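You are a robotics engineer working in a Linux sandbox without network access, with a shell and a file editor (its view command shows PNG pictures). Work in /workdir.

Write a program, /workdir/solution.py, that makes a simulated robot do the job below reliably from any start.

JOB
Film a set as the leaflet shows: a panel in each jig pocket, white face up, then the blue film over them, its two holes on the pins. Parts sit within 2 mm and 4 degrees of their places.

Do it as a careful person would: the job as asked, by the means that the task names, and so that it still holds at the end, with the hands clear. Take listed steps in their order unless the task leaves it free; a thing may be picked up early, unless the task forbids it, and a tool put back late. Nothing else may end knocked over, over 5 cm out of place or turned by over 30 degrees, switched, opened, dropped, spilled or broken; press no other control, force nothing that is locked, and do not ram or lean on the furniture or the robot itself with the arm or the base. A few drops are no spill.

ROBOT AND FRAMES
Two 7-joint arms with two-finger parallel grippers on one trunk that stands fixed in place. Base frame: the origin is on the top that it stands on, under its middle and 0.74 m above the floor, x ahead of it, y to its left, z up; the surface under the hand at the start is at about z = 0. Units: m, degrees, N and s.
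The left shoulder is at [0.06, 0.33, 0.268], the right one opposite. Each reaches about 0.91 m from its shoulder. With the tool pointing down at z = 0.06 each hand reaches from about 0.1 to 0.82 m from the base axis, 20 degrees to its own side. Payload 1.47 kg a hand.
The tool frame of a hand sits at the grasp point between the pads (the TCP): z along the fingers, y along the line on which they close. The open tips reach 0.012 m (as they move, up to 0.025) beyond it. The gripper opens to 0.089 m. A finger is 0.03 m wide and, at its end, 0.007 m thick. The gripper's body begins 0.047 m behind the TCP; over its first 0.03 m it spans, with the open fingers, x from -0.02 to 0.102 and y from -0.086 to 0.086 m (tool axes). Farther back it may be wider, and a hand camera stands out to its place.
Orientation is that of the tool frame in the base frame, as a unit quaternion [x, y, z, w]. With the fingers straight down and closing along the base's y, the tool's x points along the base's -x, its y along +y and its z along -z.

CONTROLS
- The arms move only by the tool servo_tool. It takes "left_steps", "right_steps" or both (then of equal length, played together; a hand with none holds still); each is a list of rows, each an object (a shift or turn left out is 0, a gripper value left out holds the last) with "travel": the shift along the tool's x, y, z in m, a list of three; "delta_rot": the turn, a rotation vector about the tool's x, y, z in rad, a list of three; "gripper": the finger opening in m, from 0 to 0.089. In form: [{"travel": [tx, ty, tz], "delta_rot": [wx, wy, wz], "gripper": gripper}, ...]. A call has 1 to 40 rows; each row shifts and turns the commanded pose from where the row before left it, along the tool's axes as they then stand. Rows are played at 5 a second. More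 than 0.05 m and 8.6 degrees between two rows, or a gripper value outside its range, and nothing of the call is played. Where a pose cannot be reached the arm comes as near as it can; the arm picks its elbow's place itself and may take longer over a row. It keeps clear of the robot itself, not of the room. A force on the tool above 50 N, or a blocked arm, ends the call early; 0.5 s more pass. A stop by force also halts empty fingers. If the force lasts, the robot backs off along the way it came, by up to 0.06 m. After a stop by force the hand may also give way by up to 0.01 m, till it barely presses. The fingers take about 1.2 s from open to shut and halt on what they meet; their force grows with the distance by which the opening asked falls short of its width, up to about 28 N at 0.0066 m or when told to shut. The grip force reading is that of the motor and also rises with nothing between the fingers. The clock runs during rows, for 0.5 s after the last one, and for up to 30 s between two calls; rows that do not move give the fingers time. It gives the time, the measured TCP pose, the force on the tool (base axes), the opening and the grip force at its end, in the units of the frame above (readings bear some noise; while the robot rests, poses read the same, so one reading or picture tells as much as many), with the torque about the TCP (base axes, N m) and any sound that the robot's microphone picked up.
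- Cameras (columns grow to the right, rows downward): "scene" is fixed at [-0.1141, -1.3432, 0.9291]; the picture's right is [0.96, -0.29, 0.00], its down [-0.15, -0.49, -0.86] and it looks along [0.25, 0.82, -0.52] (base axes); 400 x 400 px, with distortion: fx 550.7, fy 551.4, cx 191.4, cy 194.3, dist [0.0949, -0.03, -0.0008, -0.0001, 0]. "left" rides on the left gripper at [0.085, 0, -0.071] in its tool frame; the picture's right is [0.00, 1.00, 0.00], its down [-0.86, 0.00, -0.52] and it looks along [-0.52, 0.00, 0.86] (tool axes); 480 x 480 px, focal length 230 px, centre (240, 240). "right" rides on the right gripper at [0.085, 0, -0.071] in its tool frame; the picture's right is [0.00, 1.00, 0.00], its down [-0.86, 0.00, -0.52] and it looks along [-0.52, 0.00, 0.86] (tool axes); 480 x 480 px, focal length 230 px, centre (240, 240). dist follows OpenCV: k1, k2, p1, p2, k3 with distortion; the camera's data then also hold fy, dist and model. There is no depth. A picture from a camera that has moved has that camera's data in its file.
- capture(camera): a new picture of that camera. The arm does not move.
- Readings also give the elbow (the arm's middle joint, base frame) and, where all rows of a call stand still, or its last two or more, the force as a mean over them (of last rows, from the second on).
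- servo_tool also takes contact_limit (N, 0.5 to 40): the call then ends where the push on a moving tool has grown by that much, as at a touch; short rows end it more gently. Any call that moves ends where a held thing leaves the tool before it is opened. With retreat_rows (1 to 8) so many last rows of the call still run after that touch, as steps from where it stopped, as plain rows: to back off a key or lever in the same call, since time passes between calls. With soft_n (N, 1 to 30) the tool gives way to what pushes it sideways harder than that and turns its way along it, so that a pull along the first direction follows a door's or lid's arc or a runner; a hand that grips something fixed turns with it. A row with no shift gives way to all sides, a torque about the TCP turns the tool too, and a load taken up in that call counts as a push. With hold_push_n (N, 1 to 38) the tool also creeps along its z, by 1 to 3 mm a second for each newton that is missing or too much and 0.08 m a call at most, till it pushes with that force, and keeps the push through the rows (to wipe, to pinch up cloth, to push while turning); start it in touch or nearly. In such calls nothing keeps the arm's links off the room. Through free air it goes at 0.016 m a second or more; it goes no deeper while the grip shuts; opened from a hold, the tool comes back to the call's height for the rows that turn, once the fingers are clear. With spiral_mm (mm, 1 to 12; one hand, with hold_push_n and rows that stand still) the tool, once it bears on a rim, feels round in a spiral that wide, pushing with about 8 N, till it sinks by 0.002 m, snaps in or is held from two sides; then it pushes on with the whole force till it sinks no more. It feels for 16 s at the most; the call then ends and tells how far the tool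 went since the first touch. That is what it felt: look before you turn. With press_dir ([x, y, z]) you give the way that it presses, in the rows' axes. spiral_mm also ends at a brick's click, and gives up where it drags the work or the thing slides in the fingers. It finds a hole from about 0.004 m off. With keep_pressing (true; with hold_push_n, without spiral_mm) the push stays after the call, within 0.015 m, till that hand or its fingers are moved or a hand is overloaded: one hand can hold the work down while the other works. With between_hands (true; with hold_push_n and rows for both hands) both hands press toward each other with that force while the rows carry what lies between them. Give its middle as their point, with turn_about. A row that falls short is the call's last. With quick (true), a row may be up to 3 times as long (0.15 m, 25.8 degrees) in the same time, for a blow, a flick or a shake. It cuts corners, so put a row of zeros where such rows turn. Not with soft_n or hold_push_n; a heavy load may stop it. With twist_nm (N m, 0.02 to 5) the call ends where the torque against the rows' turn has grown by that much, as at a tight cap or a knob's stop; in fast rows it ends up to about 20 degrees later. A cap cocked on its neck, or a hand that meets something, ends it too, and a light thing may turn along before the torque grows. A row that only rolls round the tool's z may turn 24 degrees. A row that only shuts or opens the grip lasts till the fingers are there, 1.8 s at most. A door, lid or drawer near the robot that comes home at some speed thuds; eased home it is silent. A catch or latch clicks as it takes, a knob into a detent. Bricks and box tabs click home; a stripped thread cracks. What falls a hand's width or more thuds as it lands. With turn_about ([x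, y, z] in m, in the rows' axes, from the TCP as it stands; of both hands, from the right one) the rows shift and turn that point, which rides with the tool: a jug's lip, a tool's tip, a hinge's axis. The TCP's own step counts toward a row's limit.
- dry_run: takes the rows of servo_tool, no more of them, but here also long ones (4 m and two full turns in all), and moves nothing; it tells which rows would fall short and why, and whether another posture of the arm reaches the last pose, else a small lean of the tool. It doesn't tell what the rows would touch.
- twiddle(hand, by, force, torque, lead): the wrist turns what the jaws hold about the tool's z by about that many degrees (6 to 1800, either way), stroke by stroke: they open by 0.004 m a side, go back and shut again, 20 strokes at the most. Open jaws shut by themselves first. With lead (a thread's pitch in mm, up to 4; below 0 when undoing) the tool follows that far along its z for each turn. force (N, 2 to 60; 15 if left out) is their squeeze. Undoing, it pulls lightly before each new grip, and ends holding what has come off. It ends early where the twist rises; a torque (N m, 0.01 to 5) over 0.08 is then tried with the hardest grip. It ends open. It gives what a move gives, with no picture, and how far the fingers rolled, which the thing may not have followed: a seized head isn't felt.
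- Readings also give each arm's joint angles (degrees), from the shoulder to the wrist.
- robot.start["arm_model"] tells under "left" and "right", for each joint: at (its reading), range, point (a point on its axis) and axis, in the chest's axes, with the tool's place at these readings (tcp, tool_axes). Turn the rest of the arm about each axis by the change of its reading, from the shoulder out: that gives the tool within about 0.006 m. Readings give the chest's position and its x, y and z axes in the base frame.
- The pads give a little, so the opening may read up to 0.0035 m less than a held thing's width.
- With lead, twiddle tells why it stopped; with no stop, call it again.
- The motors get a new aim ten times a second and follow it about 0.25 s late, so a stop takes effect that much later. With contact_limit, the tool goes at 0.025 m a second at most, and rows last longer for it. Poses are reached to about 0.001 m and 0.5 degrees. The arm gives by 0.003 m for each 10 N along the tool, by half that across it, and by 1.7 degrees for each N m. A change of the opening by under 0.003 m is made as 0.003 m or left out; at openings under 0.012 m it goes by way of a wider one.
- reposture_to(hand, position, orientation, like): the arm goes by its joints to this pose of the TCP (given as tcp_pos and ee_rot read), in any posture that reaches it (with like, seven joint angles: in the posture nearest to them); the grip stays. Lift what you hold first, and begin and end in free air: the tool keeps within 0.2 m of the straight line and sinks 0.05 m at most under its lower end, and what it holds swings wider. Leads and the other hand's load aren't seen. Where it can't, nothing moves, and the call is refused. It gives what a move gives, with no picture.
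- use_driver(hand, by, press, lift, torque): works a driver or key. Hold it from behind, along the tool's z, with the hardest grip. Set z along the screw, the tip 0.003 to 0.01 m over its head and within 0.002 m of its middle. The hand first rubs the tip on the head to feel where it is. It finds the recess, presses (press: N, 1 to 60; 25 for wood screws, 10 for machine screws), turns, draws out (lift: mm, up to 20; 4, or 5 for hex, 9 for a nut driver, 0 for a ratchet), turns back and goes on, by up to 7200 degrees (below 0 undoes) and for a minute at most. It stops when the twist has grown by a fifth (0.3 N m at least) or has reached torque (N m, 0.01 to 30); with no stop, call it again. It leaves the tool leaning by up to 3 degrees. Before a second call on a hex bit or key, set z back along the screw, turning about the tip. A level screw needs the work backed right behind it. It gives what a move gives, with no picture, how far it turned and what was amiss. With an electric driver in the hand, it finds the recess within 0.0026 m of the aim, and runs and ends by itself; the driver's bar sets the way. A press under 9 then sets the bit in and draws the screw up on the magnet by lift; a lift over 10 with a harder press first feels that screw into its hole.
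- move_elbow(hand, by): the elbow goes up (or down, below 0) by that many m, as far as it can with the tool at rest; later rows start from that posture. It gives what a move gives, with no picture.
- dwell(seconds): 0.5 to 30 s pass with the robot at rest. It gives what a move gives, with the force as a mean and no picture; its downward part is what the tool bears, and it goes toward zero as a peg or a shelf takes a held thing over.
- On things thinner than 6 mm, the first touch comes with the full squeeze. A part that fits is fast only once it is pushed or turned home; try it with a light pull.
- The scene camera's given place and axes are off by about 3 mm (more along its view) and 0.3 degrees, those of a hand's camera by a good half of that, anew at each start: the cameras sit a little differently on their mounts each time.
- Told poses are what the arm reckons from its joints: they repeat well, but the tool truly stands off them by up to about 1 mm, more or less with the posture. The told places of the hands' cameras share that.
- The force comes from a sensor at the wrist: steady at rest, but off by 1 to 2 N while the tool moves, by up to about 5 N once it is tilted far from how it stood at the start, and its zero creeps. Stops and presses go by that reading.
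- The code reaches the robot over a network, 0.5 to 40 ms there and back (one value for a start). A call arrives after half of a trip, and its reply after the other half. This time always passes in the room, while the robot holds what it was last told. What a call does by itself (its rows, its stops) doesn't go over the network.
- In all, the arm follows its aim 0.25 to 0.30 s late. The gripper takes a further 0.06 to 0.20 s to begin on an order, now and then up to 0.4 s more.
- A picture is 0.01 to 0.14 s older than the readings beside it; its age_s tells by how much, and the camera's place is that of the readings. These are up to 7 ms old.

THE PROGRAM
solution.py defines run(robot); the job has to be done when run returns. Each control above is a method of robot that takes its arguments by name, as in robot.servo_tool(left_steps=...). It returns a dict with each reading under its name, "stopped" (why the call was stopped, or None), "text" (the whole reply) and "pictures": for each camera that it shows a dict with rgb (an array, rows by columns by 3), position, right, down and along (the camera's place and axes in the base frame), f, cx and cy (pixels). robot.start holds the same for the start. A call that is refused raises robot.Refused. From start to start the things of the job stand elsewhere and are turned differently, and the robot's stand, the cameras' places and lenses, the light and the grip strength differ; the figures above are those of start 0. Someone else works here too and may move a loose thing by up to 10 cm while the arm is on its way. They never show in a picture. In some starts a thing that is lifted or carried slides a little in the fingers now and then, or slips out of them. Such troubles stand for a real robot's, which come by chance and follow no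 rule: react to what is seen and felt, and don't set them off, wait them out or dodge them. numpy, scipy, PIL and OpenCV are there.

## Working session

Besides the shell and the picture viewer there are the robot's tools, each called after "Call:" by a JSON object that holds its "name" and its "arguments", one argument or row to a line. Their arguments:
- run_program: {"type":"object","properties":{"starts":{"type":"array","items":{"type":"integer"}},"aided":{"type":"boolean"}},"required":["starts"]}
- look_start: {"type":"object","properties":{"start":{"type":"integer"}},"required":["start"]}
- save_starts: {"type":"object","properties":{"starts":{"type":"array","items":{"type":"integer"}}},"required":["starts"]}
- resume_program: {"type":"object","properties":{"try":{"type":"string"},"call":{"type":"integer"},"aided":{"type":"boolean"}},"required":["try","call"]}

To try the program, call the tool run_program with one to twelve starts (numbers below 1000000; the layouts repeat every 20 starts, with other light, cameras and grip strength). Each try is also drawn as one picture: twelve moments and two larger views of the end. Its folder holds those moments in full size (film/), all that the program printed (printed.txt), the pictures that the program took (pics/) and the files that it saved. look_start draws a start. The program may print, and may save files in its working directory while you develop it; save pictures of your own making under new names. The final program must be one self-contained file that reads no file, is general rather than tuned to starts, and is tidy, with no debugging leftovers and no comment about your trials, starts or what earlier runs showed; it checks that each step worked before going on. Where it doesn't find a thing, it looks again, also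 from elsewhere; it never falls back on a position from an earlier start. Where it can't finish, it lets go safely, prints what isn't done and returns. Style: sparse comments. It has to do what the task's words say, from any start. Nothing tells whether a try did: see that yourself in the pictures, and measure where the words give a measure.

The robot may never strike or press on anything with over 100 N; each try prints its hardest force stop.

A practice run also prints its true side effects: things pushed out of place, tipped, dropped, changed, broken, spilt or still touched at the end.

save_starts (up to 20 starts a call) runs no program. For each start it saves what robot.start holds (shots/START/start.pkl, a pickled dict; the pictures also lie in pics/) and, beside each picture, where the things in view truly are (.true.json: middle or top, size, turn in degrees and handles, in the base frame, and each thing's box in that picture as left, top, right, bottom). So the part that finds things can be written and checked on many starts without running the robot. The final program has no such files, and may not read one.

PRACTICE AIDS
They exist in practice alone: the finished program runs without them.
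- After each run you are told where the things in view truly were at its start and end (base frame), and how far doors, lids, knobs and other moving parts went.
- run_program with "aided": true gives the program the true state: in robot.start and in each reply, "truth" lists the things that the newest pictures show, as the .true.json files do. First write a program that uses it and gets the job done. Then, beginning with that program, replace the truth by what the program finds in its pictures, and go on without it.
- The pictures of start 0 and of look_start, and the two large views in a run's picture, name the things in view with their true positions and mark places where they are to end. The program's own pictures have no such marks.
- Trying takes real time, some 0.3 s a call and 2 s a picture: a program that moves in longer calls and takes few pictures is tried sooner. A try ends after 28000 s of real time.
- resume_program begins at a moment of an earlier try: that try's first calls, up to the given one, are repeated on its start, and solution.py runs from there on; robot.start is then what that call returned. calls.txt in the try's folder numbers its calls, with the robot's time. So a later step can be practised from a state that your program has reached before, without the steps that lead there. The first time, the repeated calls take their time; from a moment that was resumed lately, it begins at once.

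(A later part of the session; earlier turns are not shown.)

View /workdir/v/a.png

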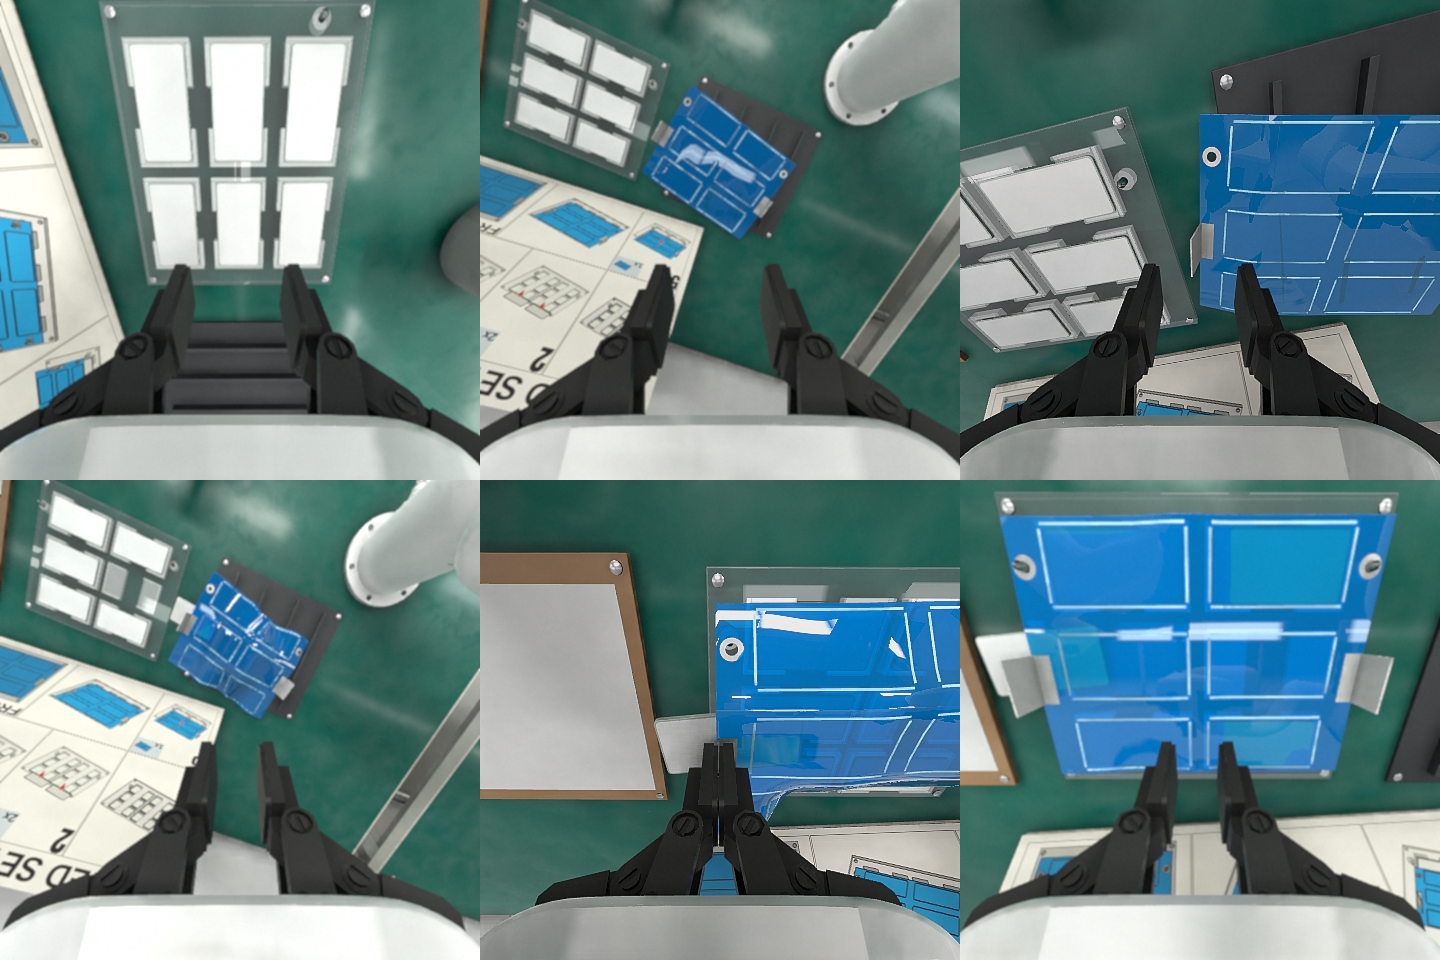

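```bash
cd /workdir && grep -l "left the tool" runs/*/log.txt runs/*/printed.txt runs/*/calls.txt 2>/dev/null; for r in 022_start4 022_start18 019_start8; do echo == $r; grep -n -i "film\|lift\|laid\|short\|stop\|plans\|strain\|LOST\|check\|touch \[.*\] \[" runs/$r/log.txt | cut -c1-190; done; grep -n "" runs/022_start19/calls.txt | sed -n 470,482p | cut -c1-250
```

```text
runs/019_start8/log.txt
runs/022_start18/log.txt
runs/022_start19/log.txt
runs/022_start4/log.txt
runs/006_start6/printed.txt
runs/007_start6/printed.txt
runs/019_start8/printed.txt
runs/022_start4/printed.txt
== 022_start4
4:film 0.28 [ 164. -264.    5.  -90.] None
6:film 0.07 [ 152. -316.    5.  -90.] None
8:film 0.9 [ 194. -144.    5.  -14.] [ 194.3  -142.      0.96  -12.49]
126:film 0.94 [ 194.3 -142.     5.   -14. ] [ 194.44 -140.22    8.86  -12.75]
127:  strain 40.94062847921194
128:  plans [(0.0, 1, 0, [350.0, -140.0, 10.0, 0.0])]
133:  touch [ 0.34 -0.13 11.74] [ 0.  -0.4  0.5]
134:  laid 0.0012 [ 0.4 -1.3  0.3] [ -0.23 -22.69  45.5 ]
136:film 0.88 [ 349.82 -159.61    5.      2.  ] [ 351.17 -160.59    9.3     0.48]
137:  strain 0
142:  touch [ 0.74  0.5  24.31] [0.  0.4 0.5]
147:  touch [ 0.72  0.59 30.43] [-0.2 -0.7  0.7]
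148:  [short] left [353.78 -67.45  85.53] 11.6 0.2 stopped in row 9 (left hand): the held thing left the tool; the commanded pose is now the  [21.4, 20.1, 33.0, 122.6, -16.7, 41.4, -114.3]
149:  [short] right [ 355.06 -253.95   85.53] 10.6 0.4 stopped in row 9 (left hand): the held thing left the tool; the commanded pose is now the  [14.9, -15.1, -1.1, 161.4, -1.1, 33.7, -165.
150:  lift [(0.0, array([-0.1,  0.2,  0. ])), (0.0012, array([ 1.1, -0.5,  0. ]))]
151:  laid 0.0008 [ 0.7  1.7 -0.6] [ 0.39 21.11 49.7 ]
153:film 0.85 [ 345.82 -119.61    5.     -2.  ] [ 344.63 -120.62    7.58   -0.05]
154:  strain 0
159:  touch [ 0.3  -0.19 31.61] [-0.2  0.5  0.7]
164:  touch [ 0.49  0.51 33.44] [ 0.1 -0.9  0.8]
165:  lift [(0.0008, array([-0.4,  0.1, -0.3])), (0.0008, array([ 0.2, -0.6,  0.2]))]
166:  lift [(0.0008, array([ 0.1,  0. , -0.4])), (0.0008, array([ 0.4, -0.6,  0.2]))]
167:  lift [(0.0012, array([-0.8,  0.1, -0.1])), (0.0008, array([ 0.8, -0.6,  0.2]))]
219:  [short] left [355.69 234.19  44.  ] 5.3 0.3  [5.5, -8.3, 12.9, 161.1, 4.6, 27.0, -165.4]
220:  [short] right [356.92  23.92  44.  ] 4.8 0.4  [36.4, 16.1, 13.3, 130.4, -6.4, 33.7, -125.7]
221:  [short] left [355.69 234.19  44.  ] 5.3 0.3  [5.5, -8.3, 13.0, 161.1, 4.6, 27.0, -165.4]
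222:  [short] right [356.92  23.92  44.  ] 4.8 0.4  [36.4, 16.1, 13.3, 130.4, -6.4, 33.6, -125.7]
223:  [short] left [355.69 234.19  44.  ] 5.3 0.3  [5.5, -8.3, 13.0, 161.1, 4.6, 27.0, -165.4]
224:  [short] right [356.92  23.92  44.  ] 4.8 0.4  [36.4, 16.1, 13.3, 130.5, -6.4, 33.6, -125.7]
226:  check [None, array([ 0.52, -0.57, -0.  ])]
228:  check [None]
230:  check [None]
232:film 0.79 [349.82 130.39   5.     2.  ] [350.42 130.94  19.69   0.2 ]
233:  strain 0
238:  touch [ 0.26 -0.33 24.98] [0.  0.2 0.5]
243:  touch [ 0.32  0.89 31.98] [ 0.1 -0.9  1.1]
244:  [short] left [355.77 222.67  94.18] 6.9 1.2  [13.6, -16.1, 6.2, 158.5, 1.5, 38.5, -161.6]
245:  [short] right [355.95  36.17  94.18] 12.8 1.7  [24.3, 12.4, 26.4, 127.6, -9.5, 42.8, -122.0]
246:  lift [(0.0016, array([-2.5, 15.9,  1.2])), (0.0043, array([  2.7, -16.2,  -0.9]))]
247:  [short] left [355.77 232.17 109.  ] 6.1 1.1  [13.2, -19.5, 5.1, 158.5, 1.3, 41.7, -163.1]
248:  lift [(0.0016, array([-3.6, 14.7, -0.2])), (0.0012, array([  3.4, -14.9,   0.5]))]
249:  [short] left [349.44 233.14 109.  ] 6.2 1.1  [13.3, -20.9, 5.1, 159.6, 1.4, 42.0, -163.0]
250:  lift [(0.0016, array([-2.9, 14.4, -0.6])), (0.0012, array([  3.4, -14.7,   0.7]))]
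251:  [short] left [349.44 235.64  89.  ] 4.7 0.8  [13.4, -17.5, 4.7, 160.9, 1.5, 37.2, -163.4]
252:  [short] right [350.2   25.14  89.  ] 5.3 0.8  [23.7, 11.2, 27.4, 129.4, -7.2, 40.3, -123.6]
253:  [short] left [349.44 235.64  89.  ] 4.8 0.8  [13.4, -17.5, 4.8, 160.9, 1.5, 37.2, -163.3]
254:  [short] right [350.2   25.14  89.  ] 5.0 0.9  [23.6, 11.2, 27.4, 129.5, -7.2, 40.1, -123.8]
255:  [short] left [349.44 235.64  89.  ] 4.9 0.8  [13.4, -17.5, 4.8, 160.9, 1.4, 37.2, -163.3]
256:  [short] right [350.2   25.14  89.  ] 5.0 0.9  [23.6, 11.2, 27.4, 129.5, -7.2, 40.1, -123.8]
261:  [short] left [352.34 233.04  89.  ] 4.9 1.1  [13.3, -16.8, 5.1, 160.1, 1.3, 37.3, -162.4]
262:  [short] left [352.34 233.04  89.  ] 5.0 1.1  [13.3, -16.8, 5.1, 160.2, 1.3, 37.3, -162.4]
263:  [short] right [358.15  24.11  89.  ] 4.1 0.7  [23.2, 11.9, 27.1, 128.7, -7.6, 40.5, -124.8]
264:  [short] left [352.34 233.04  89.  ] 5.0 1.1  [13.3, -16.8, 5.1, 160.2, 1.3, 37.3, -162.4]
265:  [short] right [358.15  24.11  89.  ] 4.1 0.7  [23.2, 11.9, 27.1, 128.7, -7.6, 40.5, -124.8]
270:  [short] left [352.15 233.62  89.  ] 5.3 1.1  [13.3, -16.8, 5.0, 160.2, 1.3, 37.2, -162.5]
271:  [short] left [352.15 233.62  89.  ] 5.3 1.1  [13.3, -16.8, 5.0, 160.2, 1.3, 37.2, -162.5]
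272:  [short] left [352.15 233.62  89.  ] 5.3 1.1  [13.3, -16.8, 5.0, 160.2, 1.3, 37.2, -162.5]
277:  [short] left [352.42 233.41  89.  ] 5.3 1.0  [13.3, -16.8, 5.0, 160.1, 1.2, 37.3, -162.5]
278:  [short] left [352.42 233.41  89.  ] 5.2 1.0  [13.3, -16.8, 5.0, 160.1, 1.2, 37.3, -162.5]
279:  [short] left [352.42 233.41  89.  ] 5.2 1.0  [13.3, -16.8, 5.0, 160.1, 1.2, 37.3, -162.5]
281:  [short] left [352.42 233.41  47.5 ] 5.6 1.1  [13.1, -8.3, 5.0, 161.7, 0.0, 27.3, -161.5]
282:  [short] right [358.17  25.31  47.5 ] 4.2 0.5  [24.9, 17.8, 25.1, 129.3, -12.5, 34.8, -121.2]
283:  [short] left [352.42 233.41  47.5 ] 5.7 1.1  [13.1, -8.3, 5.0, 161.8, 0.0, 27.2, -161.5]
284:  [short] left [352.42 233.41  47.5 ] 5.7 1.1  [13.1, -8.3, 5.0, 161.8, 0.0, 27.3, -161.5]
289:  [short] left [350.64 234.05  47.5 ] 5.2 1.0  [13.1, -8.5, 4.9, 162.0, 0.2, 27.1, -161.7]
290:  [short] right [357.33  24.64  47.5 ] 4.6 0.7  [24.8, 17.7, 25.1, 129.6, -12.4, 34.3, -121.3]
291:  [short] left [350.64 234.05  47.5 ] 5.2 1.0  [13.1, -8.5, 4.9, 162.0, 0.2, 27.1, -161.7]
292:  [short] right [357.33  24.64  47.5 ] 4.6 0.7  [24.8, 17.7, 25.2, 129.6, -12.4, 34.4, -121.3]
293:  [short] left [350.64 234.05  47.5 ] 5.2 1.0  [13.1, -8.5, 4.9, 162.0, 0.2, 27.1, -161.7]
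294:  [short] right [357.33  24.64  47.5 ] 4.6 0.7  [24.8, 17.7, 25.2, 129.6, -12.4, 34.4, -121.3]
299:  [short] left [350.53 234.27  47.5 ] 5.0 1.0  [13.1, -8.5, 4.9, 162.0, 0.2, 27.1, -161.7]
300:  [short] right [357.45  24.44  47.5 ] 4.8 0.7  [24.8, 17.7, 25.2, 129.6, -12.4, 34.4, -121.3]
301:  [short] left [350.53 234.27  47.5 ] 5.0 1.0  [13.1, -8.5, 4.9, 162.0, 0.2, 27.1, -161.7]
302:  [short] right [357.45  24.44  47.5 ] 4.8 0.7  [24.8, 17.7, 25.2, 129.6, -12.4, 34.4, -121.3]
303:  [short] left [350.53 234.27  47.5 ] 5.0 1.0  [13.1, -8.5, 4.9, 162.0, 0.2, 27.1, -161.7]
304:  [short] right [357.45  24.44  47.5 ] 4.8 0.7  [24.8, 17.7, 25.2, 129.6, -12.4, 34.4, -121.3]
309:  [short] left [350.54 234.29  47.5 ] 5.0 1.0  [13.1, -8.5, 4.9, 162.0, 0.2, 27.1, -161.7]
310:  [short] right [357.45  24.45  47.5 ] 4.8 0.7  [24.8, 17.7, 25.1, 129.6, -12.5, 34.4, -121.3]
311:  [short] left [350.54 234.29  47.5 ] 5.0 1.0  [13.1, -8.5, 4.9, 162.0, 0.2, 27.1, -161.7]
312:  [short] right [357.45  24.45  47.5 ] 4.8 0.7  [24.8, 17.7, 25.1, 129.6, -12.5, 34.4, -121.3]
313:  [short] left [350.54 234.29  47.5 ] 5.0 1.0  [13.1, -8.5, 4.9, 162.0, 0.2, 27.1, -161.7]
314:  [short] right [357.45  24.45  47.5 ] 4.7 0.7  [24.8, 17.7, 25.1, 129.6, -12.5, 34.4, -121.3]
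319:  [short] left [350.52 234.29  47.5 ] 5.0 1.0  [13.1, -8.5, 4.9, 162.0, 0.2, 27.1, -161.7]
320:  [short] right [357.45  24.36  47.5 ] 4.8 0.7  [24.8, 17.7, 25.1, 129.6, -12.5, 34.4, -121.3]
321:  [short] left [350.52 234.29  47.5 ] 5.0 1.0  [13.1, -8.5, 4.9, 162.0, 0.2, 27.1, -161.7]
322:  [short] right [357.45  24.36  47.5 ] 4.8 0.7  [24.8, 17.7, 25.1, 129.6, -12.5, 34.4, -121.3]
323:  [short] left [350.52 234.29  47.5 ] 5.0 1.0  [13.1, -8.5, 4.9, 162.0, 0.2, 27.1, -161.7]
324:  [short] right [357.45  24.36  47.5 ] 4.8 0.7  [24.8, 17.8, 25.1, 129.6, -12.5, 34.4, -121.3]
329:  [short] left [350.53 234.29  47.5 ] 5.0 1.0  [13.1, -8.5, 4.9, 162.0, 0.2, 27.1, -161.7]
330:  [short] right [357.44  24.37  47.5 ] 4.8 0.7  [24.8, 17.8, 25.1, 129.6, -12.5, 34.4, -121.3]
331:  [short] left [350.53 234.29  47.5 ] 5.0 1.0  [13.1, -8.5, 4.9, 162.0, 0.2, 27.1, -161.7]
332:  [short] right [357.44  24.37  47.5 ] 4.8 0.7  [24.8, 17.8, 25.1, 129.6, -12.5, 34.4, -121.3]
333:  [short] left [350.53 234.29  47.5 ] 5.0 1.0  [13.1, -8.5, 4.9, 162.0, 0.2, 27.1, -161.7]
334:  [short] right [357.44  24.37  47.5 ] 4.8 0.7  [24.8, 17.8, 25.1, 129.6, -12.5, 34.4, -121.3]
339:  [short] left [350.52 234.29  47.5 ] 5.0 1.0  [13.1, -8.5, 4.9, 162.0, 0.2, 27.1, -161.7]
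340:  [short] right [357.45  24.38  47.5 ] 4.7 0.7  [24.8, 17.8, 25.1, 129.6, -12.5, 34.4, -121.3]
341:  [short] left [350.52 234.29  47.5 ] 5.0 1.0  [13.1, -8.5, 4.9, 162.0, 0.2, 27.1, -161.7]
342:  [short] right [357.45  24.38  47.5 ] 4.7 0.7  [24.8, 17.8, 25.1, 129.6, -12.5, 34.4, -121.3]
343:  [short] left [350.52 234.29  47.5 ] 5.0 1.0  [13.1, -8.5, 4.9, 162.0, 0.2, 27.1, -161.7]
344:  [short] right [357.45  24.38  47.5 ] 4.7 0.7  [24.8, 17.8, 25.1, 129.6, -12.5, 34.4, -121.3]
349:  [short] left [350.51 234.29  47.5 ] 5.0 1.0  [13.1, -8.5, 4.9, 162.0, 0.2, 27.1, -161.7]
350:  [short] right [357.35  24.38  47.5 ] 4.7 0.7  [24.8, 17.8, 25.1, 129.6, -12.5, 34.4, -121.3]
351:  [short] left [350.51 234.29  47.5 ] 5.0 1.0  [13.1, -8.5, 4.9, 162.0, 0.2, 27.1, -161.7]
352:  [short] right [357.35  24.38  47.5 ] 4.7 0.7  [24.8, 17.8, 25.1, 129.6, -12.5, 34.4, -121.3]
353:  [short] left [350.51 234.29  47.5 ] 5.0 1.0  [13.1, -8.5, 4.9, 162.0, 0.2, 27.1, -161.7]
354:  [short] right [357.35  24.38  47.5 ] 4.7 0.7  [24.8, 17.8, 25.1, 129.6, -12.5, 34.4, -121.3]
359:  [short] left [350.51 234.3   47.5 ] 5.0 1.0  [13.1, -8.5, 4.9, 162.0, 0.2, 27.1, -161.7]
360:  [short] right [357.35  24.38  47.5 ] 4.7 0.7  [24.8, 17.8, 25.1, 129.6, -12.5, 34.4, -121.3]
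361:  [short] left [350.51 234.3   47.5 ] 5.0 1.0  [13.1, -8.5, 4.9, 162.0, 0.2, 27.1, -161.7]
362:  [short] right [357.35  24.38  47.5 ] 4.7 0.7  [24.8, 17.8, 25.1, 129.6, -12.5, 34.4, -121.3]
363:  [short] left [350.51 234.3   47.5 ] 5.0 1.0  [13.1, -8.5, 4.9, 162.0, 0.2, 27.1, -161.7]
364:  [short] right [357.35  24.38  47.5 ] 4.7 0.7  [24.8, 17.8, 25.1, 129.6, -12.5, 34.4, -121.3]
369:  [short] left [350.52 234.28  47.5 ] 5.0 1.0  [13.1, -8.5, 4.9, 162.0, 0.2, 27.1, -161.7]
370:  [short] right [357.34  24.37  47.5 ] 4.7 0.7  [24.8, 17.8, 25.1, 129.6, -12.5, 34.4, -121.3]
371:  [short] left [350.52 234.28  47.5 ] 5.0 1.0  [13.1, -8.5, 4.9, 162.0, 0.2, 27.1, -161.7]
372:  [short] right [357.34  24.37  47.5 ] 4.7 0.7  [24.8, 17.8, 25.1, 129.6, -12.5, 34.4, -121.3]
373:  [short] left [350.52 234.28  47.5 ] 5.0 1.0  [13.1, -8.5, 4.9, 162.0, 0.2, 27.1, -161.7]
374:  [short] right [357.34  24.37  47.5 ] 4.7 0.7  [24.8, 17.8, 25.1, 129.6, -12.5, 34.4, -121.3]
379:  [short] left [350.51 234.28  44.  ] 4.9 0.7  [13.2, -8.3, 4.6, 162.2, 0.8, 26.7, -162.4]
380:  [short] right [357.34  24.39  44.  ] 6.1 0.7  [24.8, 17.9, 25.1, 129.6, -12.6, 34.1, -121.3]
381:  [short] left [350.51 234.28  44.  ] 4.9 0.7  [13.2, -8.3, 4.6, 162.2, 0.8, 26.7, -162.3]
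382:  [short] right [357.34  24.39  44.  ] 6.0 0.8  [24.8, 17.9, 25.1, 129.6, -12.6, 34.1, -121.3]
383:  [short] left [350.51 234.28  44.  ] 4.9 0.7  [13.2, -8.3, 4.6, 162.2, 0.8, 26.7, -162.3]
384:  [short] right [357.34  24.39  44.  ] 6.0 0.8  [24.8, 18.0, 25.1, 129.6, -12.6, 34.1, -121.3]
385:  [short] right [357.34  24.39  89.  ] 11.8 2.1  [22.7, 11.9, 28.3, 128.7, -7.3, 39.4, -125.1]
387:  check [None, None]
389:  check [None, None]
391:  check [None, None]
393:film 0.8 [349.82 138.39   5.    -2.  ] [348.4  134.64  20.68  -0.56]
394:  strain 0
399:  touch [-0.24 -0.63 27.8 ] [0.2 0.1 0.5]
404:  touch [ 0.16  0.91 26.45] [ 0.4 -0.7  1. ]
405:  [short] right [350.4   40.82  95.18] 7.5 1.2  [24.4, 12.9, 27.9, 127.0, -9.8, 43.0, -120.6]
406:  lift [(0.0012, array([ 1.4, 10.3,  1.6])), (0.0086, array([ -1.2, -10.8,  -1.7]))]
407:  lift [(0.0012, array([1.1, 4.9, 0. ])), (0.0012, array([-1. , -5.6,  0. ]))]
408:  lift [(0.0012, array([1.4, 5.1, 0. ])), (0.0012, array([-1.3, -5.2,  0.3]))]
423:  check [array([ 0.06,  0.67, -0.  ]), array([ 0.37,  0.96, -0.  ])]
== 022_start18
4:film 0.67 [ 176. -492.    5.    2.] None
6:film 0.92 [ 148. -476.    5.  -90.] [ 145.77 -473.99    2.17   91.27]
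169:film 0.9 [ 145.77 -473.99    5.    -90.  ] [ 144.62 -473.09    5.14   91.33]
170:  strain 292.8862104137488
171:  plans [(1.2, -1, 0, [351.0, 102.0, 10.0, 0.0])]
176:  touch [ 0.49 -0.42 24.75] [-0.2 -0.3  0.4]
177:  [short] right [350.54 165.15 310.  ] 639.9 162.0 stopped in row 20 (right hand): the held thing left the tool; the commanded pose is now th [-54.3, -33.8, 21.1, 131.9, 11.2, 80.3, -20.
178:  laid 0.0 [ 0.  -0.1 -0.2] [  -4.66 -470.25  299.  ]
180:film 0.94 [ 324.62 -517.09    5.    -30.  ] [ 321.78 -519.13    8.41  150.61]
181:  strain 838.575824976768
182:  plans [(0.3, 1, 0, [351.0, 102.0, 10.0, 0.0])]
187:  touch [ 0.    0.33 19.76] [-0.3 -0.1  0.3]
188:  laid 0.0008 [-0.2 -2.  -0.2] [  0.17 -11.65  41.5 ]
190:film 0.82 [350.55  97.55   5.     2.  ] [350.35  95.95  18.89   0.53]
191:  strain 0
196:  touch [ 0.11 -0.14 19.24] [0.4 0.4 1.5]
201:  touch [ 0.56 -0.3  22.73] [ 0.2 -0.7  0.9]
202:  lift [(0.0012, array([-0.5,  0.2,  0.4])), (0.0008, array([ 0.6, -0.2, -0.2]))]
203:  lift [(0.0012, array([-0.4, -0.3,  0.4])), (0.0012, array([ 0.9, -0.1, -0.1]))]
204:  lift [(0.0008, array([0.7, 0.3, 0.2])), (0.0008, array([-0.1, -0.1, -0.3]))]
210:  [short] left [351.01 -64.06  47.5 ] 4.9 0.6  [-94.2, -22.6, 147.3, 123.9, 19.8, 37.8, -140.6]
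211:  [short] left [351.01 -64.06  47.5 ] 4.9 0.5  [-94.2, -22.7, 147.3, 123.8, 19.8, 37.9, -140.6]
212:  [short] left [351.01 -64.06  47.5 ] 4.9 0.5  [-94.2, -22.7, 147.3, 123.8, 19.8, 37.9, -140.6]
217:  [short] left [347.54 -63.41  47.5 ] 5.7 0.8  [-93.9, -22.5, 147.1, 124.2, 19.8, 37.4, -140.4]
218:  [short] left [347.54 -63.41  47.5 ] 5.6 0.8  [-93.9, -22.5, 147.1, 124.2, 19.8, 37.4, -140.4]
219:  [short] left [347.54 -63.41  47.5 ] 5.7 0.8  [-93.9, -22.5, 147.1, 124.2, 19.8, 37.4, -140.4]
224:  [short] left [347.31 -63.19  47.5 ] 5.8 0.8  [-93.9, -22.5, 147.1, 124.2, 19.8, 37.4, -140.4]
225:  [short] left [347.31 -63.19  47.5 ] 5.8 0.8  [-93.9, -22.5, 147.1, 124.3, 19.8, 37.4, -140.4]
226:  [short] left [347.31 -63.19  47.5 ] 5.8 0.8  [-93.9, -22.5, 147.1, 124.3, 19.7, 37.4, -140.4]
231:  [short] left [347.29 -63.2   47.5 ] 5.8 0.8  [-93.8, -22.5, 147.1, 124.3, 19.7, 37.4, -140.4]
232:  [short] left [347.29 -63.2   47.5 ] 5.8 0.8  [-93.8, -22.5, 147.1, 124.3, 19.7, 37.4, -140.4]
233:  [short] left [347.29 -63.2   47.5 ] 5.8 0.8  [-93.8, -22.5, 147.1, 124.3, 19.7, 37.4, -140.3]
238:  [short] left [347.37 -63.2   47.5 ] 5.7 0.8  [-93.8, -22.5, 147.1, 124.3, 19.7, 37.4, -140.3]
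239:  [short] left [347.37 -63.2   47.5 ] 5.5 0.8  [-93.8, -22.5, 147.1, 124.3, 19.7, 37.4, -140.3]
240:  [short] left [347.37 -63.2   47.5 ] 5.5 0.8  [-93.8, -22.5, 147.1, 124.3, 19.7, 37.4, -140.3]
245:  [short] left [347.35 -63.51  47.5 ] 5.5 0.8  [-93.8, -22.5, 147.1, 124.3, 19.7, 37.4, -140.3]
246:  [short] left [347.35 -63.51  47.5 ] 5.5 0.8  [-93.8, -22.5, 147.1, 124.3, 19.7, 37.4, -140.3]
247:  [short] left [347.35 -63.51  47.5 ] 5.5 0.8  [-93.8, -22.5, 147.1, 124.3, 19.7, 37.4, -140.3]
252:  [short] left [347.39 -63.55  47.5 ] 5.5 0.8  [-93.8, -22.5, 147.1, 124.3, 19.7, 37.3, -140.3]
253:  [short] left [347.39 -63.55  47.5 ] 5.5 0.8  [-93.8, -22.5, 147.1, 124.3, 19.7, 37.3, -140.3]
254:  [short] left [347.39 -63.55  47.5 ] 5.4 0.8  [-93.8, -22.5, 147.1, 124.3, 19.7, 37.3, -140.3]
259:  [short] left [347.33 -63.53  47.5 ] 5.4 0.8  [-93.8, -22.5, 147.1, 124.3, 19.7, 37.3, -140.3]
260:  [short] left [347.33 -63.53  47.5 ] 5.4 0.8  [-93.8, -22.5, 147.1, 124.3, 19.7, 37.3, -140.3]
261:  [short] left [347.33 -63.53  47.5 ] 5.4 0.8  [-93.8, -22.5, 147.1, 124.3, 19.7, 37.3, -140.3]
266:  [short] left [347.34 -63.54  47.5 ] 5.4 0.8  [-93.8, -22.5, 147.1, 124.3, 19.7, 37.3, -140.3]
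267:  [short] left [347.34 -63.54  47.5 ] 5.4 0.8  [-93.8, -22.5, 147.1, 124.3, 19.7, 37.3, -140.3]
268:  [short] left [347.34 -63.54  47.5 ] 5.4 0.8  [-93.8, -22.5, 147.1, 124.3, 19.7, 37.3, -140.3]
273:  [short] left [347.45 -63.53  47.5 ] 5.4 0.8  [-93.8, -22.5, 147.1, 124.3, 19.7, 37.3, -140.3]
274:  [short] left [347.45 -63.53  47.5 ] 5.3 0.8  [-93.8, -22.5, 147.1, 124.3, 19.7, 37.3, -140.3]
275:  [short] left [347.45 -63.53  47.5 ] 5.3 0.8  [-93.8, -22.5, 147.1, 124.3, 19.7, 37.3, -140.3]
280:  [short] left [347.37 -63.56  44.  ] 8.2 0.9  [-93.8, -22.5, 147.1, 124.4, 19.9, 37.2, -140.4]
281:  [short] right [ 347.25 -274.61   44.  ] 6.4 0.4  [4.1, -11.6, 7.2, 164.4, 3.7, 26.9, -172.0]
282:  [short] left [347.37 -63.56  44.  ] 8.1 0.9  [-93.8, -22.5, 147.1, 124.4, 19.9, 37.2, -140.4]
283:  [short] right [ 347.25 -274.61   44.  ] 6.3 0.4  [4.1, -11.5, 7.1, 164.4, 3.8, 26.9, -172.2]
284:  [short] left [347.37 -63.56  44.  ] 8.1 0.9  [-93.8, -22.5, 147.1, 124.4, 19.9, 37.2, -140.4]
285:  [short] right [ 347.25 -274.61   44.  ] 6.3 0.4  [4.1, -11.5, 7.1, 164.4, 3.8, 26.9, -172.2]
287:  check [None, None]
289:  check [None, None]
291:  check [None, None]
293:film 0.85 [ 350.55 -172.45    5.      2.  ] [ 351.31 -170.5    24.66   -0.1 ]
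294:  strain 0
299:  touch [ 0.36 -0.15 22.72] [0.5 0.3 1.3]
304:  touch [-0.18 -0.31 25.5 ] [-0.2  0.   0.6]
305:  [short] left [353.89 -76.82  94.13] 16.1 2.7  [-97.0, -19.2, 149.2, 120.1, 11.5, 46.2, -134.6]
306:  [short] right [ 353.63 -263.32   94.13] 6.8 1.5  [15.1, -19.5, -3.1, 161.0, -3.7, 38.9, -164.2]
307:  lift [(0.0016, array([-0.5, 21.2, -0.7])), (0.0012, array([  1.2, -21.7,   1. ]))]
308:  [short] right [ 353.61 -272.82  109.  ] 5.8 1.5  [14.4, -22.5, -4.0, 160.5, -4.2, 42.4, -165.4]
309:  lift [(0.0012, array([ 0.3, 19.8,  1.3])), (0.0012, array([  0.7, -19.5,  -1.3]))]
310:  [short] right [ 350.56 -271.2   109.  ] 6.0 1.6  [14.6, -23.1, -3.7, 160.9, -4.2, 42.7, -165.3]
311:  lift [(0.0012, array([ 0.7, 17.8,  1.4])), (0.0012, array([  0.4, -18.4,  -0.6]))]
312:  [short] left [350.53 -63.2   89.  ] 5.9 1.2  [-96.2, -17.1, 148.8, 122.4, 14.3, 43.0, -136.8]
313:  [short] right [ 350.56 -273.7    89.  ] 4.2 1.2  [14.7, -19.6, -4.3, 162.2, -4.3, 37.8, -165.6]
314:  [short] left [350.53 -63.2   89.  ] 5.5 1.2  [-96.2, -17.1, 148.8, 122.5, 14.3, 42.9, -136.7]
315:  [short] right [ 350.56 -273.7    89.  ] 4.1 1.2  [14.7, -19.7, -4.3, 162.3, -4.3, 37.7, -165.6]
316:  [short] left [350.53 -63.2   89.  ] 5.5 1.2  [-96.2, -17.1, 148.8, 122.5, 14.3, 42.9, -136.7]
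317:  [short] right [ 350.56 -273.7    89.  ] 4.1 1.2  [14.7, -19.7, -4.3, 162.3, -4.3, 37.7, -165.6]
322:  [short] left [351.47 -63.45  89.  ] 5.6 1.1  [-96.2, -17.2, 148.7, 122.3, 14.4, 43.0, -136.8]
323:  [short] right [ 352.66 -273.13   89.  ] 4.8 1.2  [14.7, -19.3, -4.4, 162.0, -4.3, 37.7, -165.7]
324:  [short] left [351.47 -63.45  89.  ] 5.6 1.1  [-96.2, -17.2, 148.7, 122.3, 14.4, 43.0, -136.8]
325:  [short] right [ 352.66 -273.13   89.  ] 4.8 1.2  [14.7, -19.3, -4.4, 162.0, -4.3, 37.7, -165.7]
326:  [short] left [351.47 -63.45  89.  ] 5.5 1.1  [-96.2, -17.2, 148.7, 122.3, 14.4, 43.0, -136.8]
327:  [short] right [ 352.66 -273.13   89.  ] 4.8 1.2  [14.7, -19.3, -4.4, 162.0, -4.3, 37.7, -165.7]
332:  [short] left [351.87 -63.4   89.  ] 5.4 1.1  [-96.3, -17.3, 148.7, 122.3, 14.5, 43.0, -137.0]
333:  [short] right [ 352.82 -273.27   89.  ] 4.5 1.2  [14.7, -19.1, -4.4, 161.8, -4.3, 37.6, -165.7]
334:  [short] left [351.87 -63.4   89.  ] 5.4 1.1  [-96.3, -17.3, 148.7, 122.2, 14.5, 43.0, -137.0]
335:  [short] right [ 352.82 -273.27   89.  ] 4.5 1.2  [14.7, -19.1, -4.4, 161.8, -4.3, 37.6, -165.7]
336:  [short] left [351.87 -63.4   89.  ] 5.4 1.1  [-96.3, -17.3, 148.7, 122.2, 14.5, 43.0, -137.0]
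337:  [short] right [ 352.82 -273.27   89.  ] 4.5 1.2  [14.7, -19.1, -4.4, 161.8, -4.3, 37.6, -165.7]
342:  [short] left [351.63 -63.84  89.  ] 5.5 1.1  [-96.3, -17.4, 148.7, 122.1, 14.4, 43.1, -136.9]
343:  [short] right [ 353.08 -273.18   89.  ] 4.8 1.3  [14.7, -19.1, -4.4, 161.8, -4.3, 37.6, -165.7]
344:  [short] left [351.63 -63.84  89.  ] 5.5 1.1  [-96.3, -17.4, 148.7, 122.1, 14.4, 43.1, -136.9]
345:  [short] right [ 353.08 -273.18   89.  ] 4.8 1.3  [14.7, -19.1, -4.4, 161.8, -4.3, 37.6, -165.7]
346:  [short] left [351.63 -63.84  89.  ] 5.5 1.1  [-96.3, -17.4, 148.7, 122.1, 14.4, 43.1, -136.9]
347:  [short] right [ 353.08 -273.18   89.  ] 4.8 1.3  [14.7, -19.1, -4.4, 161.8, -4.3, 37.6, -165.7]
349:  [short] left [351.63 -63.84  47.5 ] 5.3 1.0  [-99.8, -22.6, 152.9, 122.8, 18.0, 37.8, -139.3]
350:  [short] right [ 353.08 -273.18   47.5 ] 5.3 1.1  [14.9, -10.5, -5.1, 163.6, -4.3, 27.3, -165.9]
351:  [short] left [351.63 -63.84  47.5 ] 5.3 0.9  [-99.8, -22.6, 152.8, 122.8, 18.0, 37.8, -139.3]
352:  [short] right [ 353.08 -273.18   47.5 ] 5.2 1.2  [14.9, -10.5, -5.0, 163.5, -4.3, 27.3, -165.8]
353:  [short] left [351.63 -63.84  47.5 ] 5.3 0.9  [-99.8, -22.6, 152.8, 122.8, 18.0, 37.8, -139.3]
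354:  [short] right [ 353.08 -273.18   47.5 ] 5.2 1.2  [14.9, -10.5, -5.0, 163.5, -4.3, 27.3, -165.8]
359:  [short] left [352.35 -63.27  47.5 ] 5.8 1.0  [-99.8, -22.6, 152.9, 122.8, 18.0, 37.8, -139.3]
360:  [short] right [ 352.   -273.55   47.5 ] 5.3 1.2  [14.9, -10.7, -5.0, 163.7, -4.3, 27.3, -165.8]
361:  [short] left [352.35 -63.27  47.5 ] 5.7 1.0  [-99.8, -22.6, 152.9, 122.9, 18.1, 37.6, -139.6]
362:  [short] right [ 352.   -273.55   47.5 ] 5.3 1.2  [14.9, -10.7, -5.0, 163.7, -4.3, 27.3, -165.7]
363:  [short] left [352.35 -63.27  47.5 ] 5.6 1.0  [-99.8, -22.6, 152.9, 122.9, 18.1, 37.6, -139.6]
364:  [short] right [ 352.   -273.55   47.5 ] 5.3 1.2  [14.9, -10.7, -5.0, 163.7, -4.3, 27.3, -165.7]
369:  [short] left [352.04 -63.28  47.5 ] 6.0 1.1  [-99.7, -22.4, 152.8, 123.0, 18.0, 37.7, -139.4]
370:  [short] right [ 351.71 -274.15   47.5 ] 4.7 1.2  [14.9, -10.7, -5.1, 163.7, -4.3, 27.3, -165.8]
371:  [short] left [352.04 -63.28  47.5 ] 6.0 1.1  [-99.7, -22.4, 152.8, 123.0, 18.0, 37.7, -139.4]
372:  [short] right [ 351.71 -274.15   47.5 ] 4.7 1.2  [14.9, -10.7, -5.1, 163.7, -4.3, 27.3, -165.8]
373:  [short] left [352.04 -63.28  47.5 ] 6.0 1.1  [-99.7, -22.4, 152.8, 123.0, 18.0, 37.7, -139.4]
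374:  [short] right [ 351.71 -274.15   47.5 ] 4.7 1.2  [14.9, -10.7, -5.1, 163.7, -4.3, 27.3, -165.8]
379:  [short] left [351.98 -63.3   47.5 ] 5.9 1.1  [-99.7, -22.4, 152.8, 123.0, 18.0, 37.7, -139.4]
380:  [short] right [ 351.81 -274.09   47.5 ] 4.7 1.2  [14.9, -10.7, -5.1, 163.7, -4.3, 27.3, -165.8]
381:  [short] left [351.98 -63.3   47.5 ] 5.9 1.1  [-99.7, -22.4, 152.8, 123.0, 18.0, 37.7, -139.4]
382:  [short] right [ 351.81 -274.09   47.5 ] 4.7 1.2  [14.9, -10.7, -5.1, 163.7, -4.3, 27.3, -165.8]
383:  [short] left [351.98 -63.3   47.5 ] 5.9 1.1  [-99.7, -22.4, 152.8, 123.0, 18.0, 37.7, -139.4]
384:  [short] right [ 351.81 -274.09   47.5 ] 4.7 1.2  [14.9, -10.7, -5.1, 163.7, -4.3, 27.3, -165.8]
389:  [short] left [352.  -63.3  47.5] 5.9 1.1  [-99.7, -22.4, 152.8, 123.0, 18.0, 37.7, -139.4]
390:  [short] right [ 351.82 -274.1    47.5 ] 4.7 1.2  [14.9, -10.7, -5.1, 163.7, -4.3, 27.3, -165.8]
391:  [short] left [352.  -63.3  47.5] 5.9 1.1  [-99.7, -22.4, 152.8, 123.0, 18.0, 37.7, -139.4]
392:  [short] right [ 351.82 -274.1    47.5 ] 4.7 1.2  [14.9, -10.7, -5.1, 163.7, -4.3, 27.3, -165.8]
393:  [short] left [352.  -63.3  47.5] 5.9 1.1  [-99.7, -22.4, 152.8, 123.0, 18.0, 37.7, -139.4]
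394:  [short] right [ 351.82 -274.1    47.5 ] 4.7 1.2  [14.9, -10.7, -5.1, 163.7, -4.3, 27.3, -165.8]
399:  [short] left [351.96 -63.29  47.5 ] 5.9 1.1  [-99.7, -22.4, 152.8, 123.0, 18.0, 37.7, -139.4]
400:  [short] right [ 351.83 -274.1    47.5 ] 4.7 1.2  [14.9, -10.7, -5.1, 163.7, -4.3, 27.3, -165.8]
401:  [short] left [351.96 -63.29  47.5 ] 5.9 1.1  [-99.7, -22.4, 152.8, 123.0, 18.0, 37.7, -139.4]
402:  [short] right [ 351.83 -274.1    47.5 ] 4.7 1.2  [14.9, -10.7, -5.1, 163.7, -4.3, 27.3, -165.8]
403:  [short] left [351.96 -63.29  47.5 ] 5.9 1.1  [-99.7, -22.4, 152.8, 123.0, 18.0, 37.7, -139.4]
404:  [short] right [ 351.83 -274.1    47.5 ] 4.7 1.2  [14.9, -10.7, -5.1, 163.7, -4.3, 27.3, -165.8]
409:  [short] left [351.99 -63.31  47.5 ] 5.9 1.1  [-99.7, -22.4, 152.8, 123.0, 18.0, 37.7, -139.4]
410:  [short] right [ 351.84 -274.1    47.5 ] 4.7 1.2  [14.9, -10.7, -5.1, 163.7, -4.3, 27.3, -165.8]
411:  [short] left [351.99 -63.31  47.5 ] 5.9 1.1  [-99.7, -22.4, 152.8, 123.0, 18.0, 37.7, -139.4]
412:  [short] right [ 351.84 -274.1    47.5 ] 4.7 1.2  [14.9, -10.7, -5.1, 163.7, -4.3, 27.3, -165.8]
413:  [short] left [351.99 -63.31  47.5 ] 5.9 1.1  [-99.7, -22.4, 152.8, 123.0, 18.0, 37.7, -139.4]
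414:  [short] right [ 351.84 -274.1    47.5 ] 4.7 1.2  [14.9, -10.7, -5.1, 163.7, -4.3, 27.3, -165.8]
419:  [short] left [351.95 -63.31  47.5 ] 5.9 1.1  [-99.7, -22.4, 152.8, 123.0, 18.0, 37.7, -139.4]
420:  [short] right [ 351.84 -274.09   47.5 ] 4.7 1.2  [14.9, -10.7, -5.1, 163.7, -4.3, 27.3, -165.8]
421:  [short] left [351.95 -63.31  47.5 ] 5.9 1.1  [-99.7, -22.4, 152.8, 123.0, 18.0, 37.7, -139.4]
422:  [short] right [ 351.84 -274.09   47.5 ] 4.7 1.2  [14.9, -10.7, -5.1, 163.7, -4.3, 27.3, -165.8]
423:  [short] left [351.95 -63.31  47.5 ] 5.9 1.1  [-99.7, -22.4, 152.8, 123.0, 18.0, 37.7, -139.4]
424:  [short] right [ 351.84 -274.09   47.5 ] 4.7 1.2  [14.9, -10.7, -5.1, 163.7, -4.3, 27.3, -165.8]
429:  [short] left [351.98 -63.41  47.5 ] 5.8 1.1  [-99.7, -22.4, 152.8, 123.0, 18.0, 37.7, -139.4]
430:  [short] right [ 351.85 -274.1    47.5 ] 4.7 1.2  [14.9, -10.7, -5.1, 163.7, -4.3, 27.3, -165.8]
431:  [short] left [351.98 -63.41  47.5 ] 5.8 1.1  [-99.7, -22.4, 152.8, 123.0, 18.0, 37.6, -139.4]
432:  [short] right [ 351.85 -274.1    47.5 ] 4.7 1.2  [14.9, -10.7, -5.1, 163.7, -4.3, 27.3, -165.8]
433:  [short] left [351.98 -63.41  47.5 ] 5.8 1.1  [-99.7, -22.4, 152.8, 123.0, 18.0, 37.6, -139.4]
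434:  [short] right [ 351.85 -274.1    47.5 ] 4.7 1.2  [14.9, -10.7, -5.1, 163.7, -4.3, 27.3, -165.8]
439:  [short] left [351.95 -63.4   47.5 ] 5.9 1.1  [-99.7, -22.4, 152.8, 123.0, 18.0, 37.6, -139.4]
440:  [short] right [ 351.84 -274.09   47.5 ] 4.7 1.2  [14.9, -10.7, -5.1, 163.7, -4.3, 27.3, -165.8]
441:  [short] left [351.95 -63.4   47.5 ] 5.9 1.1  [-99.7, -22.4, 152.8, 123.0, 18.0, 37.6, -139.4]
442:  [short] right [ 351.84 -274.09   47.5 ] 4.7 1.2  [14.9, -10.7, -5.1, 163.7, -4.3, 27.3, -165.8]
443:  [short] left [351.95 -63.4   47.5 ] 5.9 1.1  [-99.7, -22.4, 152.8, 123.0, 18.0, 37.6, -139.4]
444:  [short] right [ 351.84 -274.09   47.5 ] 4.7 1.2  [14.9, -10.7, -5.1, 163.7, -4.3, 27.3, -165.8]
449:  [short] left [351.97 -63.4   44.  ] 5.5 0.9  [-99.8, -23.1, 152.9, 122.9, 18.4, 37.3, -139.5]
450:  [short] right [ 351.86 -274.1    44.  ] 5.7 0.9  [15.1, -10.3, -5.4, 163.7, -3.8, 26.9, -166.5]
451:  [short] left [351.97 -63.4   44.  ] 5.5 0.9  [-99.7, -23.0, 152.9, 122.9, 18.4, 37.3, -139.4]
452:  [short] right [ 351.86 -274.1    44.  ] 5.7 0.9  [15.1, -10.3, -5.4, 163.7, -3.8, 26.9, -166.5]
453:  [short] left [351.97 -63.4   44.  ] 5.5 0.9  [-99.7, -23.0, 152.9, 122.9, 18.4, 37.3, -139.4]
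454:  [short] right [ 351.86 -274.1    44.  ] 5.6 0.9  [15.1, -10.3, -5.4, 163.7, -3.8, 26.9, -166.5]
455:  [short] left [351.97 -63.4   89.  ] 15.6 2.5  [-96.8, -17.1, 149.9, 122.0, 14.8, 42.0, -136.9]
457:  check [None, None]
459:  check [None, None]
461:  check [None, None]
463:film 0.85 [ 350.55 -180.45    5.      2.  ] [ 350.55 -176.87   25.09    0.14]
464:  strain 0.003895979298116592
469:  touch [-0.33  0.09 23.08] [0.7 0.5 1.7]
474:  touch [-0.31 -0.35 26.19] [-0.1 -0.6  0.7]
475:  [short] left [352.05 -83.37  95.33] 9.0 1.1  [-95.8, -19.8, 148.6, 118.8, 13.7, 46.1, -135.0]
476:  lift [(0.008, array([-0.2, 10.8, -0.8])), (0.0008, array([  0.4, -11. ,   1.3]))]
477:  [short] left [351.99 -73.87 109.  ] 4.2 0.3  [-95.0, -16.8, 147.4, 120.0, 12.4, 46.7, -134.6]
478:  lift [(0.0008, array([0.4, 4.5, 0.3])), (0.0008, array([-0.1, -5. , -0.1]))]
479:  [short] left [350.54 -65.7  109.  ] 4.1 0.6  [-94.6, -15.4, 146.8, 121.8, 11.7, 46.2, -134.7]
480:  lift [(0.0008, array([0.1, 5.3, 0.7])), (0.0008, array([ 0.1, -5.2,  0.1]))]
495:  check [array([ 0.67, -0.65,  0.  ]), array([ 0.57, -0.94,  0.  ])]
== 019_start8
4:film 0.18 [ 392. -260.    5.  -90.] None
6:film 0.83 [  28. -552.    5.   58.] [  23.81 -555.46   -3.39 -121.07]
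87:film 0.81 [  23.81 -555.46    5.     58.  ] [  22.37 -554.34   -2.83 -121.08]
88:  strain 481.8464812959562
89:  plans [(0.3, 1, 0, [301.0, 50.0, 10.0, 0.0])]
94:  touch [ 0.37 -0.66 25.36] [-0.1 -0.1  0.7]
95:  [short] right [300.91 -13.84 310.  ] 557.8 88.6 stopped in row 10 (right hand): the held thing left the tool; the commanded pose is now the measured one [-32.1, -43.4, -17.8, 137.7, -12
96:  laid 0.0 [-0.5 -0.5  0. ] [ -95.87 -719.06  300.2 ]
98:film 0.73 [ 170.37 -550.34    5.     86.  ] None
100:film 0.94 [ 170.37 -550.34    5.     86.  ] [ 171.27 -552.03    3.96  -93.47]
101:  strain 276.6685997130701
102:  plans [(0.3, 1, 0, [301.0, 50.0, 10.0, 0.0])]
107:  touch [ 0.77 -0.21 25.06] [-0.3 -0.4  0.6]
108:  [short] right [300.87 155.76  44.  ] 8.3 1.9 None [32.4, 33.4, 33.9, 110.3, -26.6, 45.8, -98.3]
109:  laid 0.0011 [ -2.9 -18.6   6.3] [ 0.33 -8.16 32.5 ]
111:film 0.88 [300.9   41.76   5.    -2.  ] [300.36  42.85  12.74   0.26]
112:  strain 0
117:  touch [ 0.33 -0.45 36.68] [ 0.3 -0.3  0. ]
122:  touch [ 0.59 -0.13 27.89] [-0.5 -0.8  1. ]
123:  lift [(0.0011, array([6.2, 0. , 0.2])), (0.0011, array([-6.3, -0.7,  0.1]))]
124:  lift [(0.0015, array([5.6, 0.1, 0. ])), (0.0011, array([-6.1, -0.7, -0.2]))]
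125:  lift [(0.0011, array([5.7, 0.3, 0.1])), (0.0011, array([-5.8, -0.6,  0. ]))]
129:  [short] right [ 302.98 -324.18   84.  ] 4.1 1.4 None [16.5, -33.4, -19.2, 172.2, -15.8, 41.6, -168.9]
147:  [short] right [ 302.74 -325.33   44.  ] 5.9 0.5 None [18.2, -24.4, -23.2, 173.6, -17.9, 30.6, -167.7]
148:  [short] right [ 302.74 -325.33   44.  ] 5.6 0.5 None [18.2, -24.4, -23.3, 173.6, -17.9, 30.6, -167.7]
149:  [short] right [ 302.74 -325.33   44.  ] 5.6 0.4 None [18.1, -24.4, -23.3, 173.6, -17.9, 30.5, -167.7]
151:  check [array([-0.37,  0.39, -0.  ]), array([-0.61,  0.65, -0.  ])]
```

```bash
cd /workdir && sed -n 168,218p runs/022_start4/log.txt | grep -v "view\|short" | cut -c1-130 | head -24; echo; sed -n 205,279p runs/022_start18/log.txt | grep -v "view\|short" | cut -c1-130 | head -14; sed -n 168,230p runs/022_start4/log.txt | grep view | awk '{printf "%s ", substr($2,1,8)}'; echo; sed -n 205,291p runs/022_start18/log.txt | grep view | awk '{printf "%s ", substr($2,1,8)}'
```

```text
  ring left [-1.89  1.21 39.38] [-7.12  1.21  0.  ] 1.2499916574121082
  ring right [-1.72  0.28 39.71] [-5.84  0.28  0.  ] 1.2499916574121082
  ring left [ 5.96  0.51 39.49] [0.56 0.51 0.  ] 0.14324001532336328
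  ring right [ 4.75  0.28 41.4 ] [0.78 0.28 0.  ] 0.14324001532336328
  pull 0.09324034902687894
  pull 0.5426893200006901
  pull 2.142313291025157
  pin left (array([ 2.05,  0.99, 25.39]), np.float64(0.121)) -0.35310314301116125
  pin right (array([ 0.01, -0.22, 19.41]), np.float64(0.008)) -0.35310314301116125
  pin left (array([ 1.2 ,  0.53, 24.18]), np.float64(0.1)) -1.2001746663471398
  pin right (array([ 0.02, -0.6 , 19.33]), np.float64(0.008)) -1.2001746663471398
  pin left (array([ 1.06,  0.42, 24.14]), np.float64(0.096)) -1.1505403505136873
  pin right (array([-0.03, -0.59, 19.16]), np.float64(0.007)) -1.1505403505136873
  pin left (array([ 1.1 ,  0.4 , 23.74]), np.float64(0.093)) -1.0505410179207186
  pin right (array([-0.06, -0.62, 19.36]), np.float64(0.009)) -1.0505410179207186
  pin left (array([ 1.06,  0.4 , 23.73]), np.float64(0.091)) -1.0010893773187823
  pin right (array([ 0.02, -0.69, 19.06]), np.float64(0.005)) -1.0010893773187823
  pin left (array([ 0.81,  0.38, 23.34]), np.float64(0.082)) -1.0512717188467824
  pin right (array([ 0.09, -0.76, 19.19]), np.float64(0.004)) -1.0512717188467824
  pin left (array([ 0.78,  0.33, 23.44]), np.float64(0.082)) -1.3543751955614594
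  pin right (array([ 0.11, -0.75, 19.11]), np.float64(0.004)) -1.3543751955614594
  pin left (array([ 0.92,  0.31, 23.23]), np.float64(0.081)) -1.3538271698669115
  pin right (array([ 0.2 , -0.74, 18.76]), np.float64(-0.002)) -1.3538271698669115
  pin left (array([ 0.88,  0.31, 23.39]), np.float64(0.083)) -1.5030954678303008

  ring left [ 5.73  0.86 39.39] [-0.21  0.86  0.  ] 1.6001496457610904
  ring right [ 7.24  0.9  37.24] [0.18 0.9  0.  ] 1.6001496457610904
  pull 1.5500172577710853
  pin left (array([ 2.4 ,  0.19, 26.68]), np.float64(0.125)) -3.2999711980632274
  pin right (array([ 2.7 , -0.47, 24.41]), np.float64(0.128)) -3.2999711980632274
  pin left (array([ 2.24,  0.05, 26.28]), np.float64(0.129)) -2.199913645212495
  pin right (array([ 2.59, -0.57, 24.37]), np.float64(0.132)) -2.199913645212495
  pin left (array([ 2.15,  0.07, 26.32]), np.float64(0.125)) -1.9999136465377632
  pin right (array([ 2.69, -0.47, 23.93]), np.float64(0.129)) -1.9999136465377632
  pin left (array([ 2.11,  0.06, 26.18]), np.float64(0.124)) -2.449953935653704
  pin right (array([ 2.65, -0.44, 24.12]), np.float64(0.13)) -2.449953935653704
  pin left (array([ 2.05,  0.08, 26.38]), np.float64(0.128)) -2.399959691998992
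  pin right (array([ 2.62, -0.45, 24.16]), np.float64(0.13)) -2.399959691998992
  pin left (array([ 2.01,  0.12, 26.44]), np.float64(0.13)) -2.349942424288397
v063_lef v064_rig v065_lef v066_rig v067_lef v068_rig v069_lef v070_rig v071_lef v072_rig v073_lef v074_rig v075_lef v076_rig v077_lef v078_rig v079_lef v080_rig v081_lef v082_rig v083_lef v084_rig v085_lef v086_rig v087_lef v088_lef v089_lef 
v083_lef v084_rig v085_lef v086_rig v087_lef v088_rig v089_lef v090_rig v091_lef v092_rig v093_lef v094_rig v095_lef v096_rig v097_lef v098_rig v099_lef v100_rig v101_lef v102_rig v103_lef v104_rig v105_lef v106_lef v107_lef 
```

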